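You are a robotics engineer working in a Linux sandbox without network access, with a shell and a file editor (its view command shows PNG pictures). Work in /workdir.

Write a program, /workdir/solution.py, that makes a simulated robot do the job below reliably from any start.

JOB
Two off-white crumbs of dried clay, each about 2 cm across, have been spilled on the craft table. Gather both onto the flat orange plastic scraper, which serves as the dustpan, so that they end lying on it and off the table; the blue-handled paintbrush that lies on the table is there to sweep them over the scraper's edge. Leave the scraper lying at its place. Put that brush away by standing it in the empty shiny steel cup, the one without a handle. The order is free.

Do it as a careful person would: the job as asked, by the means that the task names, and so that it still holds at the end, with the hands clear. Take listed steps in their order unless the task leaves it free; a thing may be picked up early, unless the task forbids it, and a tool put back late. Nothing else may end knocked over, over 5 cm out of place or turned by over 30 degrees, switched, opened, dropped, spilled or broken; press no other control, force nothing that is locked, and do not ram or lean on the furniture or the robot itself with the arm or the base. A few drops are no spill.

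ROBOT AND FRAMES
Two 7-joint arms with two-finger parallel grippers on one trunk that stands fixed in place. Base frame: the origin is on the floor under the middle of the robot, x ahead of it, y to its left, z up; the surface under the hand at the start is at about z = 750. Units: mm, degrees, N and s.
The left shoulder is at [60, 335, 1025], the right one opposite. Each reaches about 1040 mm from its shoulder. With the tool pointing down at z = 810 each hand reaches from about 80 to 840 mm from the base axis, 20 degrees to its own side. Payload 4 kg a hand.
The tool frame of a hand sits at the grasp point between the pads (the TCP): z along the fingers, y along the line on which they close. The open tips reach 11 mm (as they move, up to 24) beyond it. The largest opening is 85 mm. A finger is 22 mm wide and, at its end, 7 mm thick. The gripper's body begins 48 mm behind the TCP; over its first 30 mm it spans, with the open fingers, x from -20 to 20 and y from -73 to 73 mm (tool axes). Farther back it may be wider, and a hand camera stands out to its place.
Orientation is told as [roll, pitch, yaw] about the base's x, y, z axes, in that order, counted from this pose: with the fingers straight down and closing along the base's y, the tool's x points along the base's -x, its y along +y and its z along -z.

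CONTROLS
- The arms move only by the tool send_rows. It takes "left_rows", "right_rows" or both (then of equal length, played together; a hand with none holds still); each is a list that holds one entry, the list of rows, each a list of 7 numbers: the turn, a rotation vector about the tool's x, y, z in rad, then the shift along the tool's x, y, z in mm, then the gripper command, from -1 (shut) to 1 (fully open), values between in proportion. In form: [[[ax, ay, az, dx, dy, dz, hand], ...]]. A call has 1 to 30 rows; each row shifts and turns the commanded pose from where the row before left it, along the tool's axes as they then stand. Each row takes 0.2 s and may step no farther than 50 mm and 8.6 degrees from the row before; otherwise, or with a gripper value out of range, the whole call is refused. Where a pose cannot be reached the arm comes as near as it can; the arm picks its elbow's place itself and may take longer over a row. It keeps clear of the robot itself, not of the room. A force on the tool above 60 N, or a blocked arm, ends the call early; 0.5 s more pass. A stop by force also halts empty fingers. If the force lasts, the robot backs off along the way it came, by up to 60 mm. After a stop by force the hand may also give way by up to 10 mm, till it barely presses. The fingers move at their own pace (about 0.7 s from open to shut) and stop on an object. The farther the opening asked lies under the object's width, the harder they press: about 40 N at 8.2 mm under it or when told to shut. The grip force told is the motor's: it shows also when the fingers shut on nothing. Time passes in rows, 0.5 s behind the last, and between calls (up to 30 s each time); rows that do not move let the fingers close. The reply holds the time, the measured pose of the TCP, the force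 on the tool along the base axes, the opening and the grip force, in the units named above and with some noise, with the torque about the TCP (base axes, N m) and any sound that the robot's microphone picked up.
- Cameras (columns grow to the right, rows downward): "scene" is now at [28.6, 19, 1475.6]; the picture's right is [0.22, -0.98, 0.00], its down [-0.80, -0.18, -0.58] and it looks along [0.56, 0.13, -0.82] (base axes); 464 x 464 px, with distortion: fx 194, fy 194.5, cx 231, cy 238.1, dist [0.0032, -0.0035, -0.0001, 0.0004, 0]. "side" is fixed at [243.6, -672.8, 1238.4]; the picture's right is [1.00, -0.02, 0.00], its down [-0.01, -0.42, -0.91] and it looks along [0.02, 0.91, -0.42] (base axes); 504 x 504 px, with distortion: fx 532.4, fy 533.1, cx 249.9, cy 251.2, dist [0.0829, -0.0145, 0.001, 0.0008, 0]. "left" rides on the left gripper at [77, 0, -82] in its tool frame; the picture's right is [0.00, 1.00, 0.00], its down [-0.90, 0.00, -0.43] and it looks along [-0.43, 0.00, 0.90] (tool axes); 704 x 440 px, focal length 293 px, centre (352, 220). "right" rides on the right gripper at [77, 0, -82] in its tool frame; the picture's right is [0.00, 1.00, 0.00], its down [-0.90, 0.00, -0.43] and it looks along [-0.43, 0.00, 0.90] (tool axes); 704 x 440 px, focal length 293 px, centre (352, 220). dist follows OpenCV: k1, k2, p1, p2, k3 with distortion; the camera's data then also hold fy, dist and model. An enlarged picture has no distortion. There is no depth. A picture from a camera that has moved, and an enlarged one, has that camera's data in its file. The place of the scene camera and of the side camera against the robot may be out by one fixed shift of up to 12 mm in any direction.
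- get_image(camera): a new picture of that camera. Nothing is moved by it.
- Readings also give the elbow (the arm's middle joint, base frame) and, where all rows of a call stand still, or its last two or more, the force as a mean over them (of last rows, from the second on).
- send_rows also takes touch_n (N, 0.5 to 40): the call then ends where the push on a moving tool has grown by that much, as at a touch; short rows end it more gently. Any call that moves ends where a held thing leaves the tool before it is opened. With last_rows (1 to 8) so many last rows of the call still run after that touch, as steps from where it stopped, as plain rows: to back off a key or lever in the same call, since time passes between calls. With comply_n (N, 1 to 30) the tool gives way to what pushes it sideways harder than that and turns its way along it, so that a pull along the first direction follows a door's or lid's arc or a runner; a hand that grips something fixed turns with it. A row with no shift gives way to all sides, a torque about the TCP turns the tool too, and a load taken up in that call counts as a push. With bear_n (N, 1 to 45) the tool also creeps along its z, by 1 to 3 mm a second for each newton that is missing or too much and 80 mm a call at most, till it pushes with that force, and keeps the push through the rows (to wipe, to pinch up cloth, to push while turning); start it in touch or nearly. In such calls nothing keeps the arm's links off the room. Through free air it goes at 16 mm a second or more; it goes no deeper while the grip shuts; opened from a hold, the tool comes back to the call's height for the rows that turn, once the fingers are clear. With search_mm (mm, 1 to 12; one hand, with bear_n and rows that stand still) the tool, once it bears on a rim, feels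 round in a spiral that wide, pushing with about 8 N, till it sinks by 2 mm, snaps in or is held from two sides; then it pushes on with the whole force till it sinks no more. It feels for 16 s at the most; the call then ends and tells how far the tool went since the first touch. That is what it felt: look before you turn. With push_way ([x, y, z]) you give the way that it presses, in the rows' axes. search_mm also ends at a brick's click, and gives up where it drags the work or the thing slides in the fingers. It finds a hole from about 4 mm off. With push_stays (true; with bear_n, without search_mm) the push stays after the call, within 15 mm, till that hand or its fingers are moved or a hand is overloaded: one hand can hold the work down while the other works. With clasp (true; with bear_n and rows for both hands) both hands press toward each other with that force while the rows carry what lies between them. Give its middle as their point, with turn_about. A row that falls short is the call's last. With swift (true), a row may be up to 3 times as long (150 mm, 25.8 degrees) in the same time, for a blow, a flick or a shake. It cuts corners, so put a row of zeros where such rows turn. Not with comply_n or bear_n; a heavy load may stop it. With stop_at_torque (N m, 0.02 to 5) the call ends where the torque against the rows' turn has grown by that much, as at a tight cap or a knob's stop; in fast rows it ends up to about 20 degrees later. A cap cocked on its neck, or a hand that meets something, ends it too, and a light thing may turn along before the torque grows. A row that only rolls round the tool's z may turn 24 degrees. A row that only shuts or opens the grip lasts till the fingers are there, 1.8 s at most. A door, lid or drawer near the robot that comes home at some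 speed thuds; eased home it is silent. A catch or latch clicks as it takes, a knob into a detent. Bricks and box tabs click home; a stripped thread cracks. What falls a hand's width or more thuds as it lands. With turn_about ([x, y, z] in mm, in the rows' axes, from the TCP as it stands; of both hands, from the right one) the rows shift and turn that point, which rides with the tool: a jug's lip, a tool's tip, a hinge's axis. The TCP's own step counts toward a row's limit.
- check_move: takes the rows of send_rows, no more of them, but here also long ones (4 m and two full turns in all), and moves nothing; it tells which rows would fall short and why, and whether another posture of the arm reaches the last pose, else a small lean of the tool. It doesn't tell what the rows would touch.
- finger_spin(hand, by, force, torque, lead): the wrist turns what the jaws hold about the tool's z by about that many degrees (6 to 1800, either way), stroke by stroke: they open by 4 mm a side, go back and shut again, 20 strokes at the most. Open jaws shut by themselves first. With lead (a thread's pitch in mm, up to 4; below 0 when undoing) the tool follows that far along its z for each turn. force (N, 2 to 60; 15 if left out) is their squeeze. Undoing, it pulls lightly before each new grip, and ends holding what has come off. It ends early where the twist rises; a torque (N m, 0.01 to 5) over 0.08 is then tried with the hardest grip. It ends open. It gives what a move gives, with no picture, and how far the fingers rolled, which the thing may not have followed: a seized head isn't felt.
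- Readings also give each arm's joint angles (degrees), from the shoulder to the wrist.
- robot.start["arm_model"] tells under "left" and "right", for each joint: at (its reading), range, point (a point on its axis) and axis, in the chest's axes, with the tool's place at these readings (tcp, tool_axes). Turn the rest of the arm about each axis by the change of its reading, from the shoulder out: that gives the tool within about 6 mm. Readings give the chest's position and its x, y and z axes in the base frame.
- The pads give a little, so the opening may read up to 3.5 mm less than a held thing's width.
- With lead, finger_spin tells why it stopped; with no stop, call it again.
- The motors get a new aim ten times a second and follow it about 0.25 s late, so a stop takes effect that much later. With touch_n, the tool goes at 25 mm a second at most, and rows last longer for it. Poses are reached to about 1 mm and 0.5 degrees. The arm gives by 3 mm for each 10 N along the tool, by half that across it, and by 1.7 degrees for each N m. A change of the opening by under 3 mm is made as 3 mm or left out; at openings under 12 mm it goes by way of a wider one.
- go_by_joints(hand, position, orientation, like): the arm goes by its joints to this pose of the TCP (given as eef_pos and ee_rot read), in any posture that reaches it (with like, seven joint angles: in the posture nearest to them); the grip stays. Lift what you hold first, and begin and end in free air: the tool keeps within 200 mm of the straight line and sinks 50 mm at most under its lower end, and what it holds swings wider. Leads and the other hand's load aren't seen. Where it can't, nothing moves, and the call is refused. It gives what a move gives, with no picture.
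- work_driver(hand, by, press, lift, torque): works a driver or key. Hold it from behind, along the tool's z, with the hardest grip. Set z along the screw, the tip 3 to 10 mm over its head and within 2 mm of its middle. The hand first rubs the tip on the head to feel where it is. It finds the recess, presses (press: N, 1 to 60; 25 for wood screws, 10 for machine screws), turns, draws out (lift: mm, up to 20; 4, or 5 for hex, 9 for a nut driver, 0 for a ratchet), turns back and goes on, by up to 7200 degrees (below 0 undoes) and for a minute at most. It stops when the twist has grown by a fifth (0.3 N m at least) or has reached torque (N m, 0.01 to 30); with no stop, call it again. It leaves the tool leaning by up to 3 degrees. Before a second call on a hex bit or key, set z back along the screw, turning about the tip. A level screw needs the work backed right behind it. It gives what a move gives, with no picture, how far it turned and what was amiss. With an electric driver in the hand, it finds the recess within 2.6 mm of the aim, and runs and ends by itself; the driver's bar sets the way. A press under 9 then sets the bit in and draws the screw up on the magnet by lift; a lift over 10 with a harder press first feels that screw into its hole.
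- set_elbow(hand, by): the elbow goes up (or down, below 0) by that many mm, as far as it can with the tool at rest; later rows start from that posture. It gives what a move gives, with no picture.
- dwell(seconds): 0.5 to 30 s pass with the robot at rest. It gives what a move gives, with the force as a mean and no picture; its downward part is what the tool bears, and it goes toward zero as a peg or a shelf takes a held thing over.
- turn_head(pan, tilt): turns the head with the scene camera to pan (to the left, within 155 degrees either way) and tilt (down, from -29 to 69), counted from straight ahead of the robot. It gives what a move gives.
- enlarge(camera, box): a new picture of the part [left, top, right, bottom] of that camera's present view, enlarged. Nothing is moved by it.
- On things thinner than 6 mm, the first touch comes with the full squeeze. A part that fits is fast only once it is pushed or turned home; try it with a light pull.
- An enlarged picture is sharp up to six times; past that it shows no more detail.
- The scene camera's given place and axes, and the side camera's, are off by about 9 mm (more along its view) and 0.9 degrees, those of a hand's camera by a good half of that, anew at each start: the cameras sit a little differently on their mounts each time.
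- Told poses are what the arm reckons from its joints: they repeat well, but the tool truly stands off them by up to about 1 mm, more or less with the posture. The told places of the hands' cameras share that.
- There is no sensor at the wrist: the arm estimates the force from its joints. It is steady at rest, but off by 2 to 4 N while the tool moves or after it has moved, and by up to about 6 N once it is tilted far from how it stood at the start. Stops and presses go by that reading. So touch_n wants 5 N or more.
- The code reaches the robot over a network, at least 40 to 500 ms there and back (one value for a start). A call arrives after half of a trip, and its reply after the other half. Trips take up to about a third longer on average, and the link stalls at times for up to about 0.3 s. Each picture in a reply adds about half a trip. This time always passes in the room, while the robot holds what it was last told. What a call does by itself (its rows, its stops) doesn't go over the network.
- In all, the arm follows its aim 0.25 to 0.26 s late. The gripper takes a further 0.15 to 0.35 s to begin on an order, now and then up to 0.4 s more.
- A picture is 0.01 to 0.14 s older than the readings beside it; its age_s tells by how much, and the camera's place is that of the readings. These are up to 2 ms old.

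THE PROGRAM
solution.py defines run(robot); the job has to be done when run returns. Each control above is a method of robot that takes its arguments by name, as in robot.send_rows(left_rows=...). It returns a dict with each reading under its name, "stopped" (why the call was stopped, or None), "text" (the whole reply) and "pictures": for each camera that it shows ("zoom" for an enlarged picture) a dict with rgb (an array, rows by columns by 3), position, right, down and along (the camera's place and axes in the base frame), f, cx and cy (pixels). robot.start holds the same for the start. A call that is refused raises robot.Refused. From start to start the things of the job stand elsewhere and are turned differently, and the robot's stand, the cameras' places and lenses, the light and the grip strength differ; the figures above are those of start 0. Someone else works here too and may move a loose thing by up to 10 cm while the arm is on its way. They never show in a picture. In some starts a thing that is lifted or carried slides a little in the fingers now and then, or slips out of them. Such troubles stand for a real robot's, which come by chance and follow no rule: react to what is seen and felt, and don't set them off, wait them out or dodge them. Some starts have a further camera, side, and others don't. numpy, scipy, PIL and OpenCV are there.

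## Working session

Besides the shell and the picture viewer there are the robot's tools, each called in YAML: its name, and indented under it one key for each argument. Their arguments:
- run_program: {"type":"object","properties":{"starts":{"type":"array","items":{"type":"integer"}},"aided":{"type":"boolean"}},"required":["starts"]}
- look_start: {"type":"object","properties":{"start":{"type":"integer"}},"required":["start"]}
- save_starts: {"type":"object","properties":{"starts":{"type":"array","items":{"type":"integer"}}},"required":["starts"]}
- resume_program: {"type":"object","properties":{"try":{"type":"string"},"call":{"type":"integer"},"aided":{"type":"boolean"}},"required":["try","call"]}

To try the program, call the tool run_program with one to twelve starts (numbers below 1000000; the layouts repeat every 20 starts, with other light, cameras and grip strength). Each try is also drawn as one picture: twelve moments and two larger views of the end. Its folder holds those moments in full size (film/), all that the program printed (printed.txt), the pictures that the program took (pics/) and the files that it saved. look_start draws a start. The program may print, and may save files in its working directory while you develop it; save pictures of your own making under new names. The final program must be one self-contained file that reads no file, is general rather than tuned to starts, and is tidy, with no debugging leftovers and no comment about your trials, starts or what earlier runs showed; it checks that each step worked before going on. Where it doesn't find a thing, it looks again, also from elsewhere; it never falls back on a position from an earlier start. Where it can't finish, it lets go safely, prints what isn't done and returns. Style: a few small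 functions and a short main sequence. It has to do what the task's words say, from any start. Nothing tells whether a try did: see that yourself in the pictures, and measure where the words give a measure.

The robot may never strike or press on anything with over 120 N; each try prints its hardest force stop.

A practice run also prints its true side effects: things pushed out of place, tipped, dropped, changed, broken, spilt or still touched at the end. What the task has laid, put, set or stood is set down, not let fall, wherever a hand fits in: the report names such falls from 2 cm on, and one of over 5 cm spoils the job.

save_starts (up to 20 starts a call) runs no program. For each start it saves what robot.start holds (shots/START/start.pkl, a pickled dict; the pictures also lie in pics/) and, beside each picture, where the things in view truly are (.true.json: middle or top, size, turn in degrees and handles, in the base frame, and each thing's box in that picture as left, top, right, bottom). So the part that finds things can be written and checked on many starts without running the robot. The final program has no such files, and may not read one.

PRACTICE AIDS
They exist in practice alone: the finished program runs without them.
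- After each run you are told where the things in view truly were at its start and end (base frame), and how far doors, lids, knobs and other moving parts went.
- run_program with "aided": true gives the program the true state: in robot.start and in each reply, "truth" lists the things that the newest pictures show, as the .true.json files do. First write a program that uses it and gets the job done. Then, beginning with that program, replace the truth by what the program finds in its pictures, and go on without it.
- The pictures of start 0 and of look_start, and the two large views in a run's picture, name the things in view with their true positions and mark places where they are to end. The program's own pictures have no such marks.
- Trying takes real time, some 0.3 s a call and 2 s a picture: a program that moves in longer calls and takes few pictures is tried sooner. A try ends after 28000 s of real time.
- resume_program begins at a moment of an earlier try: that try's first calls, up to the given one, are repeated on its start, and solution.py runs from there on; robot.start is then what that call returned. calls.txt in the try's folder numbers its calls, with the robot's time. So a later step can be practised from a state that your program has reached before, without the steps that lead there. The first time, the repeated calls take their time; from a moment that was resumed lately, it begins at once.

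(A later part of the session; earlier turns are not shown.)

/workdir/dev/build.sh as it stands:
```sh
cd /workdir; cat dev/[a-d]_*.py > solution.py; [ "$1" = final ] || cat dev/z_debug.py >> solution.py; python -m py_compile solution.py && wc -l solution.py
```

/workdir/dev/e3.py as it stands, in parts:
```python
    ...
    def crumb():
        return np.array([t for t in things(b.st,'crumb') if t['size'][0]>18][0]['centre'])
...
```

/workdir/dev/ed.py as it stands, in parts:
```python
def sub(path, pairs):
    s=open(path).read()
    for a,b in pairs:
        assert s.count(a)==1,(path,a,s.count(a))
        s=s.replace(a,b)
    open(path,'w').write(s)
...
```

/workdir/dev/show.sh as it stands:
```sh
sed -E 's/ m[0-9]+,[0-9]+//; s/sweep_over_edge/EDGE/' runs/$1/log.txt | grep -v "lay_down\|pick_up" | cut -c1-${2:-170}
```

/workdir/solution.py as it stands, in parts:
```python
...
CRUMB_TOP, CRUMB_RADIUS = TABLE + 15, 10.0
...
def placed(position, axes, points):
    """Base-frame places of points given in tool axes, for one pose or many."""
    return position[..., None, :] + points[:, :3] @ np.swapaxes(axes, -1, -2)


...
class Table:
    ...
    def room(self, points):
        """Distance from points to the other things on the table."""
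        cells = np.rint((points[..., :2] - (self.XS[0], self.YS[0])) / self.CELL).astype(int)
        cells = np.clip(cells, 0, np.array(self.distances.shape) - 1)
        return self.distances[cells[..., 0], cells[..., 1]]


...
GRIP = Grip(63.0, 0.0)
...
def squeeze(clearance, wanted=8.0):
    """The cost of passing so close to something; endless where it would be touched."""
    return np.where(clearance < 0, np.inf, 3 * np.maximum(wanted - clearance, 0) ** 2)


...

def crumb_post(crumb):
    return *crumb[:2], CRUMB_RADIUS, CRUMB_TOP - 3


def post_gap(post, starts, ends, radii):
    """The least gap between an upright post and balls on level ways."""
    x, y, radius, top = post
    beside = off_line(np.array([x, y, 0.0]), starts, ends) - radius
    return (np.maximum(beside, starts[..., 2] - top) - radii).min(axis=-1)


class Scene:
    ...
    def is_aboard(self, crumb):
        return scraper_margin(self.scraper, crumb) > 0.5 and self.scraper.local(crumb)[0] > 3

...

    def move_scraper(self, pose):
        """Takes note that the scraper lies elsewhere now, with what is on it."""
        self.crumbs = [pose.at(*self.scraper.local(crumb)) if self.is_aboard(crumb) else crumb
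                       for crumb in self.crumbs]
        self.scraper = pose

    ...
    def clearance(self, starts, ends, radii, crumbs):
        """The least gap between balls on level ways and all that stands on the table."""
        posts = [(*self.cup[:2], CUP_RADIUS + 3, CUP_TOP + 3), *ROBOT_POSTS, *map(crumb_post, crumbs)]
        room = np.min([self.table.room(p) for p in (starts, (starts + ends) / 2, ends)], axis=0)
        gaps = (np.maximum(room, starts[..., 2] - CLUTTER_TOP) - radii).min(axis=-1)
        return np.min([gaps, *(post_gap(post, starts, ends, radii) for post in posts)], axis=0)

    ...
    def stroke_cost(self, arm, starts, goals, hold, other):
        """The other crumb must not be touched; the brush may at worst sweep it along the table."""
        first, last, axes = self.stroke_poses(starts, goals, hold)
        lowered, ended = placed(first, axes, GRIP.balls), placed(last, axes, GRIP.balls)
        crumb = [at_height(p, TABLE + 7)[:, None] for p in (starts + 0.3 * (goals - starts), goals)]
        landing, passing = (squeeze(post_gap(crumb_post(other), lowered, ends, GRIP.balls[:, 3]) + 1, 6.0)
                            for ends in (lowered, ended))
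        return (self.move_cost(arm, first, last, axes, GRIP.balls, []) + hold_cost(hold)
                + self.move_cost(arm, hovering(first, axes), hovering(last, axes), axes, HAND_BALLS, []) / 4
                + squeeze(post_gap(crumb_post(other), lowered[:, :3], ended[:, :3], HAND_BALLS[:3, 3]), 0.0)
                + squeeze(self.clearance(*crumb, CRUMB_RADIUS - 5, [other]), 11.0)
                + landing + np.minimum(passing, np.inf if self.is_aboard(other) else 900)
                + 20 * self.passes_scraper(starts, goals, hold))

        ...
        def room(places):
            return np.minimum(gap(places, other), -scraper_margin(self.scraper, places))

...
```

```bash
cd /workdir && cat dev/b_see.py; cat dev/z_debug.py; cat dev/y_variants.py
```

```text
# ---------------------------------------------------------------- seeing

def sample(image, pixels):
    """An image's values at a table of pixels."""
    parts = np.array_split(pixels.astype(np.float32), 1 + len(pixels) // 30000)
    return np.concatenate([cv2.remap(image, part, None, cv2.INTER_LINEAR, borderMode=cv2.BORDER_REPLICATE)
                           for part in parts])


class View:
    """A picture with its camera's place, corrected by what is known of the camera's mount."""

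    def __init__(self, picture, mount):
        self.image = np.log(picture["rgb"].astype(np.float32) + 10)
        self.axes = np.stack([picture[k] for k in ("right", "down", "along")], axis=1)
        self.position = picture["position"] + self.axes @ mount[:3]
        self.axes = self.axes @ turn(UP, mount[3])
        self.focal = picture["f"]
        self.centre = np.array([picture["cx"], picture["cy"]]) - 0.5

    def pixel(self, points):
        local = (points - self.position) @ self.axes
        return self.centre + self.focal * local[..., :2] / np.maximum(local[..., 2:], 1.0)

    def point(self, pixels, z):
        slope = (np.asarray(pixels, float) - self.centre) / self.focal
        ray = slope @ self.axes[:, :2].T + self.axes[:, 2]
        return self.position + ray * (z - self.position[2]) / ray[..., 2:]

    def sees(self, points, margin=4):
        pixels = self.pixel(points)
        return ((pixels > margin) & (pixels < np.array(self.image.shape[1::-1]) - margin)).all(-1)

    def colours(self, points):
        """Log colours at an array of points."""
        return sample(self.image, self.pixel(points).reshape(-1, points.shape[-2], 2)).reshape(points.shape)

    def from_above(self, z, cell=1.0):
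        """A grid of points at one height round the picture's middle, and its colours."""
        middle, half = self.point(self.centre, z), 0.95 * (self.position[2] - z)
        grid = plane(*(np.arange(v - half, v + half, cell) for v in middle[:2]), z)
        return grid, cv2.GaussianBlur(self.colours(grid), (0, 0), 0.8)


def peaks(grid, strength, least, size):
    """(strength, middle) of the strongest places in a map."""
    found = []
    while strength.max() > least and len(found) < 6:
        peak = np.unravel_index(strength.argmax(), strength.shape)
        distance = gap(grid, grid[peak])
        near = distance < size / 2.5
        weight = np.maximum(strength[near] - 0.8 * strength[peak], 0)
        found.append((float(strength[peak]), weight @ grid[near] / weight.sum()))
        strength[distance < size] = 0
    return found


RADII, SPOKES = np.arange(0.5, 14, dtype=np.float32), way(np.arange(0, 360, 11.25))[:, :2]


def circles(view, points, radii):
    """Pixels of circles round each point, square to the line of sight."""
    rays = points - view.position
    first = np.cross(rays, view.axes[:, 0])
    middles = view.pixel(points)[:, None]
    spans = np.stack([view.pixel(points + axis / np.linalg.norm(axis, axis=1, keepdims=True))
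                      for axis in (first, np.cross(rays, first))], axis=1) - middles
    return np.float32(np.multiply.outer(radii, SPOKES).reshape(-1, 2)) @ np.float32(spans) + np.float32(middles)


def roundness(shades):
    """How much of a crisp round outline shows in shades on circles, from 0 to 1."""
    outward = np.abs(shades[:, 7:] - shades[:, 5:-2]) / 2
    onward = np.abs(np.roll(shades, 1, 2) - np.roll(shades, -1, 2)) * len(SPOKES) / (4 * np.pi * RADII[:, None])
    edge = np.maximum(outward - 2 * onward[:, 6:-1], 0)
    edge = np.max([edge[:, :-2], edge[:, 1:-1], edge[:, 2:]], axis=0)
    return (edge / (edge + 0.01)).mean(axis=2).max(axis=1)


def dome_likeness(shades):
    """How well shades on circles fall off like those of a dome, against what is left over."""
    radii = RADII[:shades.shape[1], None] * np.ones(len(SPOKES))
    weights = np.sqrt(radii / radii.sum()).ravel()
    shapes = np.stack([radii ** 0, radii * SPOKES[:, 0], radii * SPOKES[:, 1], -radii ** 2.5])
    basis = np.linalg.qr((shapes.reshape(4, -1) * weights).T)[0]
    values = shades.reshape(len(shades), -1) * weights
    parts = values @ basis
    rest = (values ** 2).sum(axis=1) - (parts ** 2).sum(axis=1)
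    return parts[:, 3] * np.sign(basis[0, 3]) / np.sqrt(np.abs(rest) + 0.012 ** 2)


def see_crumbs(view, allowed, least):
    """Crumbs are pale, round and domed, with the light table or the scraper round them."""
    distance = view.position[2] - TABLE
    middle, steps = view.point(view.centre, TABLE), np.arange(-230, 230, max(distance / 160, 1.4))
    grid = plane(middle[0] + steps, middle[1] + steps, TABLE + 7)
    chosen = view.sees(grid, 12) & allowed(grid)
    if not chosen.any():
        return []
    inside, outside = (sample(view.image, circles(view, grid[chosen], radius)) for radius in (2.5, 14.0))
    red, _, blue = inside.mean(axis=1).T
    light = np.minimum(red, np.percentile(outside[..., 0], 30, axis=1)) - np.percentile(view.image[..., 0], 80)
    shade = cv2.GaussianBlur(view.image[..., 1:].mean(axis=2), (0, 0), max(0.45 * view.focal / distance, 0.5))
    shades = sample(shade, circles(view, grid[chosen], RADII)).reshape(-1, len(RADII), len(SPOKES))
    dome = np.max([dome_likeness(shades[:, :size]) for size in (7, 8, 10)], axis=0)
    strength = np.zeros(chosen.shape)
    strength[chosen] = (roundness(shades) + np.clip(dome, 0, 3) / 10) * ((light > -0.8) & (red - blue < 0.5))
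    return peaks(grid, strength, least, 15)


def see_cups(view):
    """The steel cup is dark just inside its rim, nearly all the way round."""
    cell = 1.5
    grid, colours = view.from_above(CUP_TOP, cell)
    outside, inside = (np.stack([np.roll(colours[..., 0], np.rint(spoke * radius / cell).astype(int), (0, 1))
                                 for spoke in SPOKES[::2]])
                       for radius in (CUP_RADIUS + 3.5, CUP_RADIUS - 4.5))
    darker = cv2.GaussianBlur(np.sort(outside - inside, axis=0)[:8].mean(axis=0), (0, 0), 1.0)
    return peaks(grid, darker * view.sees(grid, 30), 0.05, CUP_RADIUS)


def see_brushes(view):
    """A lying brush: (strength, pose at the handle's end, heading toward the bristles)."""
    grid, colours = view.from_above(TABLE + BRUSH_RADIUS)
    blueness = colours[..., 2] - colours[..., 0]
    blue = (blueness - cv2.blur(blueness, (41, 41)) > 0.3) & (blueness > 0) & view.sees(grid)
    _, labels, stats, _ = cv2.connectedComponentsWithStats(
        cv2.dilate(blue.astype(np.uint8), np.ones((5, 5))))
    found = []
    for label in 1 + np.flatnonzero(stats[1:, cv2.CC_STAT_AREA] > 600):
        patch = (labels == label) & blue
        points = grid[patch & (blueness > 0.35 * np.percentile(blueness[patch], 75))]
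        if len(points) < 300:
            continue
        line = Pose(points.mean(axis=0), bearing(np.linalg.eigh(np.cov(points[:, :2].T))[1][:, 1]))
        along, across = line.local(points)
        if abs(np.ptp(along) - (BRUSH_LENGTH - HEAD_LENGTH)) > 16 or across.std() > 3.5:
            continue
        ends = [Pose(line.at(along.max()), line.heading), Pose(line.at(along.min()), line.heading + 180)]
        heads = [streak(view, end) for end in ends]
        end = ends[int(np.argmax(heads))]
        found.append((abs(heads[0] - heads[1]), Pose(end.at(HEAD_LENGTH - BRUSH_LENGTH), end.heading)))
    return found


def streak(view, line):
    """How much a line of the brush head's length stands out from the table beside it."""
    left, middle, right = view.colours(np.stack(
        [line.at(np.arange(4, HEAD_LENGTH - 3), side, BRUSH_RADIUS) for side in (8, 0, -8)]))
    return float(np.minimum(np.abs(middle - left), np.abs(middle - right)).max(axis=1).mean())


def see_scrapers(view):
    """The scraper: (strength, pose at the middle of its edge, heading toward the handle)."""
    cell = 2.0
    grid, colours = view.from_above(TABLE + 2, cell)
    disc = cv2.getStructuringElement(cv2.MORPH_ELLIPSE, (17, 17))
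    orange = cv2.morphologyEx(colours[..., 0] - colours[..., 1], cv2.MORPH_TOPHAT, disc)
    orange = np.clip(orange / 0.1, 0, 1) * view.sees(grid)
    patch = plane(*[np.arange(-30, 31) * cell] * 2, TABLE)
    guesses = []
    for heading in range(0, 360, 8):
        margin = scraper_margin(Pose(-48 * way(heading), heading), patch)
        inside, around = margin > 0, (margin < -2) & (margin > -10)
        match = cv2.filter2D(orange, -1, inside / inside.sum() - around / around.sum())
        peak = np.unravel_index(match.argmax(), match.shape)
        guesses.append((match[peak], Pose(grid[peak] - 48 * way(heading), heading)))
    strength, guess = max(guesses, key=lambda entry: entry[0])
    return [fit_scraper(view, guess)] if strength > 0.4 else []


def fit_scraper(view, guess):
    """Lays the scraper's outline on the picture's edges: (share of it that shows, pose)."""
    depths, across = np.arange(4.0, 96, 3), np.arange(-21.0, 22, 2)
    widths = np.interp(depths, *SCRAPER.T)
    outline = np.concatenate([depths + 1j * widths, depths - 1j * widths, 2 + 1j * across]) - 40
    normals = np.concatenate([1j + 0 * depths, -1j + 0 * depths, -1 + 0 * across])
    pairs = np.stack([outline - 1.3 * normals, outline + 1.3 * normals])
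    best = np.array([*guess.at(40)[:2], guess.heading])
    offsets = np.mgrid[-4:5, -4:5, -4:5].reshape(3, -1).T
    for step in (1.5, 1.0, 0.3):
        trials = best + step * offsets
        spots = (pairs * np.exp(1j * np.radians(trials[:, 2, None, None]))
                 + (trials[:, 0] + 1j * trials[:, 1])[:, None, None])
        colours = view.colours(np.stack([spots.real, spots.imag, TABLE + 2 + 0 * spots.real], -1))
        contrast = (colours[:, 0] - colours[:, 1]) @ np.float32([1.0, -0.7, -0.3])
        scores = (contrast / (np.abs(contrast) + 0.15)).mean(axis=1)
        best = trials[scores.argmax()]
    shown = float(np.mean(contrast[scores.argmax()] > 0.03))
    return shown, Pose(Pose(best, best[2]).at(-40), best[2])


def steepest_drop(profile):
    drop = np.maximum(-np.diff(profile), 0) ** 2 + 1e-9
    near = np.flatnonzero(np.abs(np.arange(len(drop)) - drop.argmax()) <= 3)
    return 0.5 + np.average(near, weights=drop[near])


def camera_mount(pictures, position, axes):
    """The hand camera's shift and roll, from where the open fingertips stand in its pictures."""
    light = np.max([p["rgb"].mean(axis=2) for p in pictures], axis=0)
    middle, seen = light.shape[1] // 2, []
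    for side in (-1, 1):
        half = light[200:, middle + 30 * side::side]
        top = steepest_drop(half[:135, :160].min(axis=1))
        inner = steepest_drop(half[int(top) + 8:int(top) + 38, :160].min(axis=0))
        seen += [middle + side * (30 + inner), 200 + top]
    corners = position + np.concatenate([FINGER_CORNERS * (1, -1, 1), FINGER_CORNERS]) @ axes.T

    def misfit(mount):
        return View(pictures[-1], mount).pixel(corners)[[0, 1, 2, 3], [0, 1, 0, 1]] - seen

    mount = least_squares(misfit, np.zeros(4)).x
    return mount if np.abs(mount).max() < 25 and abs(mount[3]) < 3 else np.zeros(4)


def strongest(sightings):
    return max(sightings, key=lambda sighting: sighting[0])[1] if sightings else None


def pooled(sightings, radius):
    """Joins sightings of the same thing; gives (summed strength, middle), the strongest first."""
    things = []
    while sightings:
        groups = [[s for s in sightings if gap(s[1], point) < radius] for _, point in sightings]
        group = max(groups, key=lambda members: sum(s[0] for s in members))
        strengths = [s[0] for s in group]
        things.append((sum(strengths), np.average([s[1] for s in group], axis=0, weights=strengths)))
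        sightings = [s for s in sightings if not any(s is member for member in group)]
    return things


def behind_cup(view, cup, points):
    """Whether the cup covers points on the table in this view."""
    part = min((CUP_TOP - TABLE) / (view.position[2] - TABLE), 1.0)
    return off_line(cup, points, points + part * (view.position - points)) < CUP_RADIUS + 4


class Table:
    """The clear part of the table: from its front edge to the other things that stand on it."""
    CELL = 2.0
    XS, YS = np.arange(140.0, 720, CELL), np.arange(-640.0, 640, CELL)

    def __init__(self, views, cup, brush, scraper):
        grid = plane(self.XS, self.YS, TABLE)
        known = ((off_line(grid, brush.point, brush.at(BRUSH_LENGTH)) < 16)
                 | (scraper_margin(scraper, grid) > -10) | (gap(grid, cup) < CUP_RADIUS + 14))
        nearest = np.argmin([np.abs(self.YS - view.position[1]) for view in views], axis=0)
        edges = np.zeros(known.shape, bool)
        for index, view in enumerate(views):
            colours = cv2.blur(view.colours(grid), (3, 1))
            step = np.abs(np.roll(colours, 1, 0) - np.roll(colours, -1, 0)).max(axis=2)
            hidden = cv2.dilate(behind_cup(view, cup, grid).astype(np.uint8), np.ones((7, 7))) > 0
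            edges |= (step > 0.12) & (nearest == index) & view.sees(grid) & ~known & ~hidden
        middle = views[0].position[0]
        share = edges[:, np.abs(self.YS) < 450].mean(axis=1) * (self.XS < middle)
        self.front = float(self.XS[np.flatnonzero(share > 0.6 * share.max())[-1]] - 2)
        far = np.where(edges & (grid[..., 0] > middle), grid[..., 0], self.XS[-1]).min(axis=0)
        clear = grid[..., 0] < grey_closing(far, 17) + 2
        clear[:, [0, -1]] = False
        self.distances = cv2.distanceTransform(clear.astype(np.uint8), cv2.DIST_L2, 5) * self.CELL

    def room(self, points):
        """Distance from points to the other things on the table."""
        cells = np.rint((points[..., :2] - (self.XS[0], self.YS[0])) / self.CELL).astype(int)
        cells = np.clip(cells, 0, np.array(self.distances.shape) - 1)
        return self.distances[cells[..., 0], cells[..., 1]]


def brush_marks(view, position, axes):
    """Where the bristles and the handle of a held brush end, counted from its tip's due place."""
    lines = GRIP.point(np.arange(BRUSH_LENGTH)) + np.arange(-3.0, 3.5, 0.75)[:, None, None] * (0, 1, 0)
    red, green, blue = cv2.blur(view.colours(position + lines @ axes.T), (3, 2)).T
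    fading = np.convolve(np.median((red - green)[:36, 2:-2], axis=1), [-1] * 4 + [1] * 4, "valid")
    handle = (blue - green)[110:].max(axis=1)
    shows = np.flatnonzero(handle > max(0.3 * handle[:30].max(), 0.12))
    return np.array([4 + fading.argmax(), 111 + shows.max(initial=0)])


def brush_in_cup(view, cup):
    """Whether the blue handle shows in the cup's mouth, seen from above."""
    grid, colours = view.from_above(CUP_TOP)
    blue = (colours[..., 2] - colours[..., 0] > 0.3) & (gap(grid, cup) < CUP_RADIUS + 10)
    return blue.sum() > 40


# ======== development logging only
import pickle as _pickle
np.set_printoptions(precision=1, suppress=True, linewidth=200)
_LOG = open('log.txt', 'w'); _S = {'t': 0, 'truth': {}, 'n': 0, 'looks': [], 'job': None, 'ctx': [], 'elbow': 0}
def _log(*a):
    print('%3.0f #%d' % (_S['t'], _S['n']), *a, file=_LOG, flush=True)
class _Spy:
    def __init__(s, r): s.r = r; s.start = r.start; s.Refused = r.Refused
    def __getattr__(s, k):
        def f(**kw):
            t0 = _S['t']
            try: o = getattr(s.r, k)(**kw)
            except s.r.Refused as e:
                _log('   REFUSED', k, str(e)[:150]); raise
            _S['n'] += 1
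            if k == 'go_by_joints':
                J = np.array(o[kw['hand'] + '_joint angles'])
                if np.abs(J - kw['like']).max() > 50 or _S.get('verbose'): _log('   GBJ %.1fs' % (o['time_s'] - t0), J.round(), np.round(kw['like']))
            _S['t'] = o.get('time_s', _S['t'])
            for t in o.get('truth') or []:
                nm = t['name']
                if nm == 'clay crumb': nm += '%d' % t['size'][0]
                if nm in ('clay crumb20', 'clay crumb17', 'blue paintbrush', 'orange plastic scraper', 'steel tool cup'): _S['truth'][nm] = dict(t, n=_S['n'])
            if k == 'check_move' and 'fall short' in o['text']: _log('   CHK', o['text'][:170].replace('\n', ' ').replace('would fall short', '').replace('(1 is at the shoulder)', ''))
            if o.get('stopped') and ('touch_n' not in kw or 'left the' in o['stopped']): _log('   STOP', o['stopped'][:90])
            if 'heard' in o.get('text', ''): _log('   SOUND', [l for l in o['text'].split('\n') if 'heard' in l])
            return o
        return f
def _m(job): return ' m%d,%d' % tuple(job.marks) if job.holder and job.marks is not None else ''
def _state(job):
    sc = job.scene; T = _S['truth']
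    if sc is None: return ''
    out = ' '.join('(%.0f,%.0f)' % sc.scraper.local(c) for c in sc.crumbs) + _m(job)
    if 'orange plastic scraper' in T:
        s = T['orange plastic scraper']; P = Pose(np.array(s['centre']) - 48.5 * way(s['yaw']), s['yaw'])
        out += ' | T ' + ' '.join('(%.0f,%.0f%s)' % (*P.local(np.array(T[k]['centre'])), ' t%d' % T[k]['tilt'] if T[k]['tilt'] > 3 else '') for k in ('clay crumb20', 'clay crumb17') if k in T)
        out += ' S%.0f,%.0f,%.0f' % (*s['centre'][:2], s['yaw'])
    return out
def _fmt(a):
    if isinstance(a, Arm): return a.name[0]
    if isinstance(a, Grip): return 'G%.0f/%.0f' % (a.reach, a.angle)
    if isinstance(a, Stroke): return '%s %d,%d>%d,%d s%d r%d%s' % (a.arm.name[0], *a.crumb[:2], *a.goal[:2], *a.hold[:2], ' tip' * bool(a.hold[2] < 15))
    if isinstance(a, Entry): return 'c%d %s' % (a.cost, _fmt(a.stroke))
    if isinstance(a, Slide): return 'c%d %s %s' % (a.cost, a.arm.name[0], a.shift[:2])
    return str(a)
def _wrap(name):
    f = getattr(Job, name)
    def g(self, *a):
        _S['job'] = self; _S['ctx'].append(name)
        try: r = f(self, *a)
        except Trouble as e:
            _log(name, *map(_fmt, a), '!!', str(e)[:90]); raise
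        finally: _S['ctx'].pop()
        if name in ('pick_up', 'lay_down', 'stand_brush'): _log(name, *map(_fmt, a), r if r is not None else '', _m(self))
        elif name not in ('find_cup', 'put_away', 'clear_hands'): _log(name, *map(_fmt, a), r if r is not None else '', _state(self))
        return r
    setattr(Job, name, g)
for _n in ('survey', 'pick_up', 'lay_down', 'sweep', 'find_cup', 'stand_brush', 'sweep_over_edge', 'look_for', 'shift_scraper', 'free_brush', 'put_away', 'clear_hands'): _wrap(_n)
_td = Arm.touch_down
def _td2(self, p, a):
    r = _td(self, p, a)
    if abs(r) > 2.2: _log('   touch', self.name, '%.1f' % r, self.reading('force'), str(self.reply['stopped'])[:20])
    return r
Arm.touch_down = _td2
_pic = Arm.picture
def _pic2(self):
    p = _pic(self); j = _S['job']; sc = j and j.scene
    e = self.body(*self.measured(), HAND_BALLS)[-4, :3] - self.reading('elbow'); _S['elbow'] = max(_S['elbow'], np.linalg.norm(e))
    _S['looks'].append(dict(hand=self.name, at=np.array(p['position']), along=np.array(p['along']), mount=self.mount, pose=self.measured(), n=_S['n'], ctx=list(_S['ctx']), elbow=e,
        truth={k: dict(v) for k, v in _S['truth'].items()}, held=bool(j and j.holder is self), mark=j and j.marks, joints=self.reading('joint angles'),
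        crumbs=sc and [c.copy() for c in sc.crumbs], scraper=sc and (sc.scraper.point, sc.scraper.heading), cup=sc and sc.cup, front=sc and sc.table.front))
    return p
Arm.picture = _pic2
_run = run
def run(robot):
    try: _run(_Spy(robot))
    except Exception:
        import traceback; _log(traceback.format_exc()); raise
    finally: _pickle.dump(_S['looks'], open('looks.pkl', 'wb'))
    _log('end; elbow off %.0f' % _S['elbow'])
def _dump(sc, name):
    _pickle.dump(dict(table=sc.table.__dict__, cup=sc.cup, scraper=sc.scraper.__dict__, brush=sc.brush and sc.brush.__dict__, crumbs=sc.crumbs), open(name, 'wb'))
_plan = Scene.plan
def _plan2(self, *a):
    if not _S.get('dumped'): _S['dumped'] = 1; _dump(self, 'scene.pkl')
    try: return _plan(self, *a)
    except Trouble as e:
        _log('plan !!', e); _dump(self, 'noplan.pkl'); raise
Scene.plan = _plan2


_roll = Job.roll_over_edge
def _roll2(self, stroke, crumb):
    _log('   VARIANT', 'e')
    return _roll(self, stroke, crumb)
Job.roll_over_edge = _roll2
```

```bash
cd /workdir && sh dev/show.sh 031_start267 150 | head -60; cat dev/sim.py | head -80; cat dev/ed.py
```

```text
 36 #13 survey True (-180,-161) (-296,-176)
 79 #36 sweep l 386,-56>460,-144 s1 r0  (-78,-113) (-296,-176)
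 87 #44 sweep l 455,-146>483,-156 s1 r0  (-64,-88) (-296,-176)
 99 #52 sweep l 482,-153>577,-176 s-1 r30  (-36,2) (-298,-176)
105 #55 EDGE c137 l 576,-165>585,-217 s1 r-35  (-42,7) (-295,-174)
119 #65    VARIANT e
133 #73 EDGE c130 l 578,-154>584,-213 s1 r-35  (8,32) (-296,-173)
174 #104 sweep r 614,-197>629,-171 s-1 r30 tip  (-14,49) (-295,-176)
184 #112 sweep r 626,-173>611,-147 s-1 r-30 tip  (-44,38) (-298,-176)
195 #120 sweep r 609,-149>577,-178 s1 r30  (-21,-2) (-297,-170)
250 #154    VARIANT e
268 #162 EDGE c142 l 574,-176>585,-212 s1 r-35  (29,24) (-296,-173)
280 #170 sweep l 347,53>460,0 s1 r0  (29,24) (-220,-78)
290 #178 sweep l 456,0>532,-72 s1 r0  (29,24) (-135,-22)
299 #186 sweep l 529,-70>575,-175 s1 r-30  (29,24) (-26,-2)
312 #196    VARIANT e
326 #204 EDGE c140 l 572,-171>583,-213 s1 r-35  (29,24) (-22,-2)
369 #236    VARIANT e
386 #244 EDGE c144 l 573,-175>584,-213 s1 r-35  (33,24) (8,-5)
412 #268 sweep l 609,-219>631,-241 s1 r-30  (28,24) (3,-5)
427 #277 sweep l 575,-201>552,-182 s1 r30  (31,21) (-22,-22)
434 #285 sweep l 555,-183>576,-179 s-1 r30  (32,23) (-23,-3)
440 #288 EDGE c128 l 575,-176>585,-215 s1 r-35  (33,24) (-23,1)
456 #299    VARIANT e
473 #307 EDGE c137 l 575,-169>583,-208 s1 r-35  (30,24) (16,-0)
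507 #336 sweep l 583,-210>585,-218 s1 r-30  (32,24) (22,-1)
515 #344 sweep l 584,-217>587,-224 s1 r-30  (33,24) (23,1)
522 #352 sweep l 585,-217>589,-235 s1 r-30 tip  (34,24) (37,0)
546 #367 shift_scraper c25 r [-29.2 -27.3]  (15,56) (37,0)
596 #406 sweep r 611,-223>626,-197 s-1 r30 tip  (-5,74) (37,-2)
603 #409 sweep r 622,-198>532,-144 s-1 r-30  (-10,73) (37,-2)
635 #438 sweep r 621,-196>532,-144 s-1 r-30  (-83,-3) (37,-2)
644 #446 sweep r 529,-143>547,-201 s1 r0  (-18,-1) (37,-2)
689 #479    VARIANT e
701 #487 EDGE c195 l 547,-203>555,-237 s1 r-18  (14,0) (37,-2)
722 #502 shift_scraper c25 r [26.3 20.3]  (14,0) (37,-2)
723 #505 look_for [0, 1] !! a crumb or the scraper is not where it was
768 #523 look_for [0]  (13,0) (9,-99)
768 #523 survey True (13,0) (9,-99)
806 #554 sweep l 583,-215>589,-243 s1 r-30  (39,2) (11,-101)
816 #565 look_for [1]  (39,2) (-44,-47)
816 #565 sweep l 485,-232>525,-168 s-1 r-30  (39,2) (-44,-47)
827 #573 sweep l 526,-169>577,-180 s-1 r30  (39,2) (-16,-4)
844 #583    VARIANT e
854 #591 EDGE c181 l 575,-189>585,-221 s1 r-35  (39,2) (25,-18)
883 #615 sweep l 568,-230>568,-288 s1 r-30 tip  (39,2) (31,-20)
890 #623 sweep l 568,-236>568,-288 s1 r-30 tip  (43,3) (78,-26)
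900 #631 sweep l 571,-283>529,-186 s-1 r-30  (42,3) (-26,-52)
906 #634 sweep l 524,-186>575,-180 s-1 r30  (42,3) (-23,-52)
914 #642 sweep l 528,-189>579,-182 s-1 r30  (42,3) (-24,0)
919 #645 EDGE c133 l 580,-180>585,-220 s1 r-35  (42,3) (-15,-3)
932 #655    VARIANT e
943 #663 EDGE c144 l 574,-187>585,-218 s1 r-35  (42,3) (22,-3)
955 #671 sweep l 593,-242>590,-242 s1 r30  (43,-2) (22,-2)
958 #674 look_for [0, 1]  (44,-3) (22,-1)
978 #688 stand_brush l True 
983 #692 end; elbow off 188
# ideal-dynamics dry run of the planner
exec(open('/workdir/dev/common.py').read())
import time
def scenes():
    S={}
    for f in sorted(glob.glob('/workdir/runs/02[3-9]*/scene.pkl')+glob.glob('/workdir/runs/0[3-9]*/scene.pkl')):
        n=int(f.split('start')[1].split('/')[0])
        if 'resum' not in f: S.setdefault(n%20,f)
    return dict(sorted(S.items()))
def dry(sc,holder=None,most=24):
    job=Job(FakeRobot); out=[]; t0=time.time(); home=sc.scraper; ok=False
    holder=holder if holder is None else job.arms[holder]
    try:
      for k in range(most):
        a=sc.plan(job.arms,holder)
        if a is None:
            ok=gap(home.point,sc.scraper.point)<7 or bool(sc.plan_shift(job.arms,holder,home.point-sc.scraper.point))
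            if not ok: out.append('NORETURN')
            break
        if isinstance(a,Slide): out.append('<%s %d,%d>'%(a.arm.name[0],*a.shift[:2])); sc.move_scraper(sc.scraper.shifted(a.shift)); continue
        s=a.stroke if isinstance(a,Entry) else a
        if holder is None:
            if not sc.plan_pick(s.arm):
                q=sc.plan_freeing(job.arms); out.append('{%s %d,%d}'%(q.arm.name[0],*q.shift[:2])); sc.brush=sc.brush.shifted(q.shift*(1-12/np.linalg.norm(q.shift)))
            h,g=sc.plan_pick(s.arm); out.append('(%s %.0f/%.0f)'%(h.name[0],g.reach,g.angle))
        if holder is not s.arm: out.append('['+s.arm.name[0]+']'); holder=s.arm
        i=int(np.argmin([gap(c,s.crumb) for c in sc.crumbs]))
        c=sc.stroke_cost(s.arm,s.crumb[None],s.goal[None],s.hold,sc.crumbs[1-i])[0]
        out.append(('E%d'%a.cost if isinstance(a,Entry) else '.')+('/%d'%s.hold[1] if s.hold[1] else '')+'t'*bool(s.hold[2]<15)+'!'*bool(c>880))
        sc.crumbs[i]=sc.scraper.at(15,1) if isinstance(a,Entry) else s.goal
    except Trouble as e: out.append(str(e)[:20])
    return ok,'%.1fs '%((time.time()-t0)/(k+1))+''.join(out)
if __name__=='__main__' and sys.argv[0].endswith('sim.py'):
    for n,f in scenes().items(): print(n,*dry(load_scene(f)))
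def sub(path, pairs):
    s=open(path).read()
    for a,b in pairs:
        assert s.count(a)==1,(path,a,s.count(a))
        s=s.replace(a,b)
    open(path,'w').write(s)
def cut(path, start, end, new):
    s=open(path).read(); i=s.index(start); j=s.index(end,i) if end else len(s)
    open(path,'w').write(s[:i]+new+s[j:])
A,B,P,D,Z=['/workdir/dev/'+n+'.py' for n in ('a_base','b_see','c_plan','d_steps','z_debug')]
```

```bash
cd /workdir && cp solution.py dev/good_031.py && python - <<'E'
exec(open('dev/ed.py').read())
sub(P,[('''def crumb_post(crumb):
    return *crumb[:2], CRUMB_RADIUS, CRUMB_TOP - 3


''',''),
('''    def move_scraper(self, pose):''','''    def post(self, crumb):
        """A crumb as something in the way; one on the scraper stands higher and is given more room."""
        return *crumb[:2], CRUMB_RADIUS, CRUMB_TOP + (3 if self.is_aboard(crumb) else -3)

    def move_scraper(self, pose):'''),
('*map(crumb_post, crumbs)]','*map(self.post, crumbs)]'),
('''        lowered, ended = placed(first, axes, GRIP.balls), placed(last, axes, GRIP.balls)
''','''        lowered, ended = placed(first, axes, GRIP.balls), placed(last, axes, GRIP.balls)
        post = self.post(other)
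'''),
('squeeze(post_gap(crumb_post(other), lowered, ends,','squeeze(post_gap(post, lowered, ends,'),
('squeeze(post_gap(crumb_post(other), lowered[:, :3]','squeeze(post_gap(post, lowered[:, :3]'),
])
E
sh dev/build.sh; cat dev/common.py | head -40; python dev/sim.py
```

```text
1633 solution.py
import glob,pickle,sys,os,json
exec(''.join(open(f).read() for f in sorted(glob.glob('/workdir/dev/[a-d]_*.py'))))
np.set_printoptions(precision=1,suppress=True,linewidth=200)
def datasets(pat='runs/*/data.pkl'):
    for f in sorted(glob.glob('/workdir/'+pat)):
        yield f.split('/')[-2],pickle.load(open(f,'rb'))
def truths(data):
    T={}
    for d in data:
        for t in d['truth']: T[t['name']+(str(int(t['size'][0])) if t['name']=='clay crumb' else '')]=t
    return T
def load_pic(path):
    from PIL import Image
    j=json.load(open(path[:-4]+'.json')); p={k:np.array(v) if isinstance(v,list) else v for k,v in j.items()}
    p['rgb']=np.array(Image.open(path).convert('RGB')); return p
def tool_pose(p):
    C=np.stack([p[k] for k in('right','down','along')],1); a=np.radians(25.5)
    M=np.array([[0,1,0],[-np.cos(a),0,-np.sin(a)],[-np.sin(a),0,np.cos(a)]]).T; R=C@M.T
    return p['position']-R@np.array([77,0,-82.]),R
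def load_scene(path):
    d=pickle.load(open(path,'rb')); t=Table.__new__(Table); t.__dict__.update(d['table'])
    mk=lambda q: q and Pose(q['point'],q['heading'])
    return Scene(t,d['cup'],mk(d['scraper']),mk(d['brush']),list(d['crumbs']))
def draw_scene(sc,name=''):
    T=sc.table; g=plane(T.XS,T.YS,TABLE); im=np.full(g.shape,255,np.uint8)
    im[T.distances<=0]=(90,90,90); im[g[...,0]<T.front]=(200,200,200); im[scraper_margin(sc.scraper,g)>0]=(0,140,255); im[gap(g,sc.cup)<41]=(60,60,60)
    if sc.brush: im[off_line(g,sc.brush.point,sc.brush.at(175))<4]=(255,0,0); im[gap(g,sc.brush.at(170))<6]=(0,0,255)
    for c in sc.crumbs: im[gap(g,c)<10]=(0,160,0)
    im=im[::-1,::-1][:,70:-70].copy(); cv2.putText(im,name,(3,14),0,0.5,(0,0,255),1); return im
class FakeRobot: start=pickle.load(open('/workdir/shots/0/start.pkl','rb'))
0 True 1.2s (r 63/0)[r]...E212...../30E224
1 True 0.7s (r 63/0)[r].../-30E273/-35./30.../30./-30E285/-35
2 True 1.0s {l -42,-8}(l 63/0)[l]....E94/-18.....E105/-18
3 True 1.3s (r 140/20)[r]....E94/18.....E106/18
4 True 1.0s (r 115/0)[r]..E218......E230
5 True 1.0s (r 87/0)[l]..E94/-18....E105/-18
6 True 0.6s (r 115/0)[l]..E94/18....E105/18
7 True 0.6s (l 63/0)[l]../30E140/-35./-30t.../-30E152/-35
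8 True 1.2s (r 63/0)[r].E133..E145
9 True 1.1s (r 63/0)[r]..E94/18...E106/18
10 True 1.0s (r 87/0)[l]..E94/-18../-30...E105/-18
11 True 0.6s (r 63/0)[r].E270/-18...E288/-18
12 True 0.9s (r 87/0)[l].../-30E94/-18./-30./30..../-30E105/-18
13 True 0.8s (r 63/0)[r].E94/-18.....E105/-18
14 True 0.5s (r 63/0)[r].E94/18.....E105/18
15 True 0.7s (l 63/0)[l]../30E115/-35./-30.../-30E127/-35
16 True 1.3s <l -69,10>(r 115/0)[r]./-30..E147../30...E159
17 True 0.9s (r 63/0)[r].E296/-35.<l -23,-32>./30.E170/-35
18 True 1.7s (r 63/0)[r]..E94/-18../30.E105/-18
19 True 2.0s (r 63/0)[r]....E94/-18../-30.....E105/-18
```

```bash
cd /workdir && cat dev/[a-d]_*.py | awk 'length>110{print NR": "length": "$0}' | cut -c1-160; python - <<'E'
import ast,re,glob
src=''.join(open(f).read() for f in sorted(glob.glob('/workdir/dev/[a-d]_*.py')))
t=ast.parse(src)
names=set()
for n in ast.walk(t):
    if isinstance(n,(ast.FunctionDef,ast.ClassDef)): names.add(n.name)
    if isinstance(n,ast.Name) and isinstance(n.ctx,ast.Store): names.add(n.id)
    if isinstance(n,ast.alias): names.add(n.asname or n.name)
    if isinstance(n,ast.Attribute) and isinstance(n.ctx,ast.Store): names.add(n.attr)
for k in sorted(names):
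    if len(re.findall(r'\b'+k+r'\b',src))<2: print('once:',k)
# unused locals
for f in ast.walk(t):
    if isinstance(f,ast.FunctionDef):
        st={n.id for n in ast.walk(f) if isinstance(n,ast.Name) and isinstance(n.ctx,ast.Store)}|{a.arg for a in f.args.args}
        ld={n.id for n in ast.walk(f) if isinstance(n,ast.Name) and isinstance(n.ctx,ast.Load)}
        if st-ld-{'_'}: print(f.name,st-ld-{'_'})
print(max((f.end_lineno-f.lineno+1,f.name) for f in ast.walk(t) if isinstance(f,ast.FunctionDef)))
E
```

```text
213: 112:     return np.float32(np.multiply.outer(radii, SPOKES).reshape(-1, 2)) @ np.float32(spans) + np.float32(middles)
219: 112:     onward = np.abs(np.roll(shades, 1, 2) - np.roll(shades, -1, 2)) * len(SPOKES) / (4 * np.pi * RADII[:, None])
247: 111:     light = np.minimum(red, np.percentile(outside[..., 0], 30, axis=1)) - np.percentile(view.image[..., 0], 80)
624: 116:                            self.move_cost(arm, positions, positions + shift, axes, HAND_BALLS, self.loose_crumbs()))
642: 111:         loose = self.loose_crumbs() + ([] if holder else list(self.brush.at(np.linspace(0, BRUSH_LENGTH, 10))))
691: 111:         nodes = np.vstack([at_height(crumb, TABLE), *[e.stroke.crumb for e in entries], self.waypoints(crumb)])
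716: 111:         return margin > SAFE_MARGIN if self.is_aboard(other) else margin > SAFE_MARGIN - 1 and depth > NECK - 6
833: 121:                 slide = self.plan_slide(arms, None, middle - 22 * way(heading), heading + FAN, shift + 18 * way(heading))
1088: 115:         gaps = [apart(arm.body(positions, axes, balls), other.body(other.position, other.axes, self.balls(other))),
1183: 112:             self.scene.crumbs[index] = view.point(view.pixel(point), point[2] + 2 * self.scene.is_aboard(point))
1240: 115:             if height < 100 and gap(found.point, brush.point) < 8 and abs(wrap(found.heading - brush.heading)) < 5:
1288: 111:         self.scene.brush = strongest(see_brushes(self.look_down(self.scene.brush.at(90) + slide.shift, 170.0)))
1329: 116:             [hovering(points[0], axes), points[0]], points[1:], [back, hovering(back, axes), hovering(rest, axes)]))
once: run
push {'self'}
(27, 'stand_brush')
```

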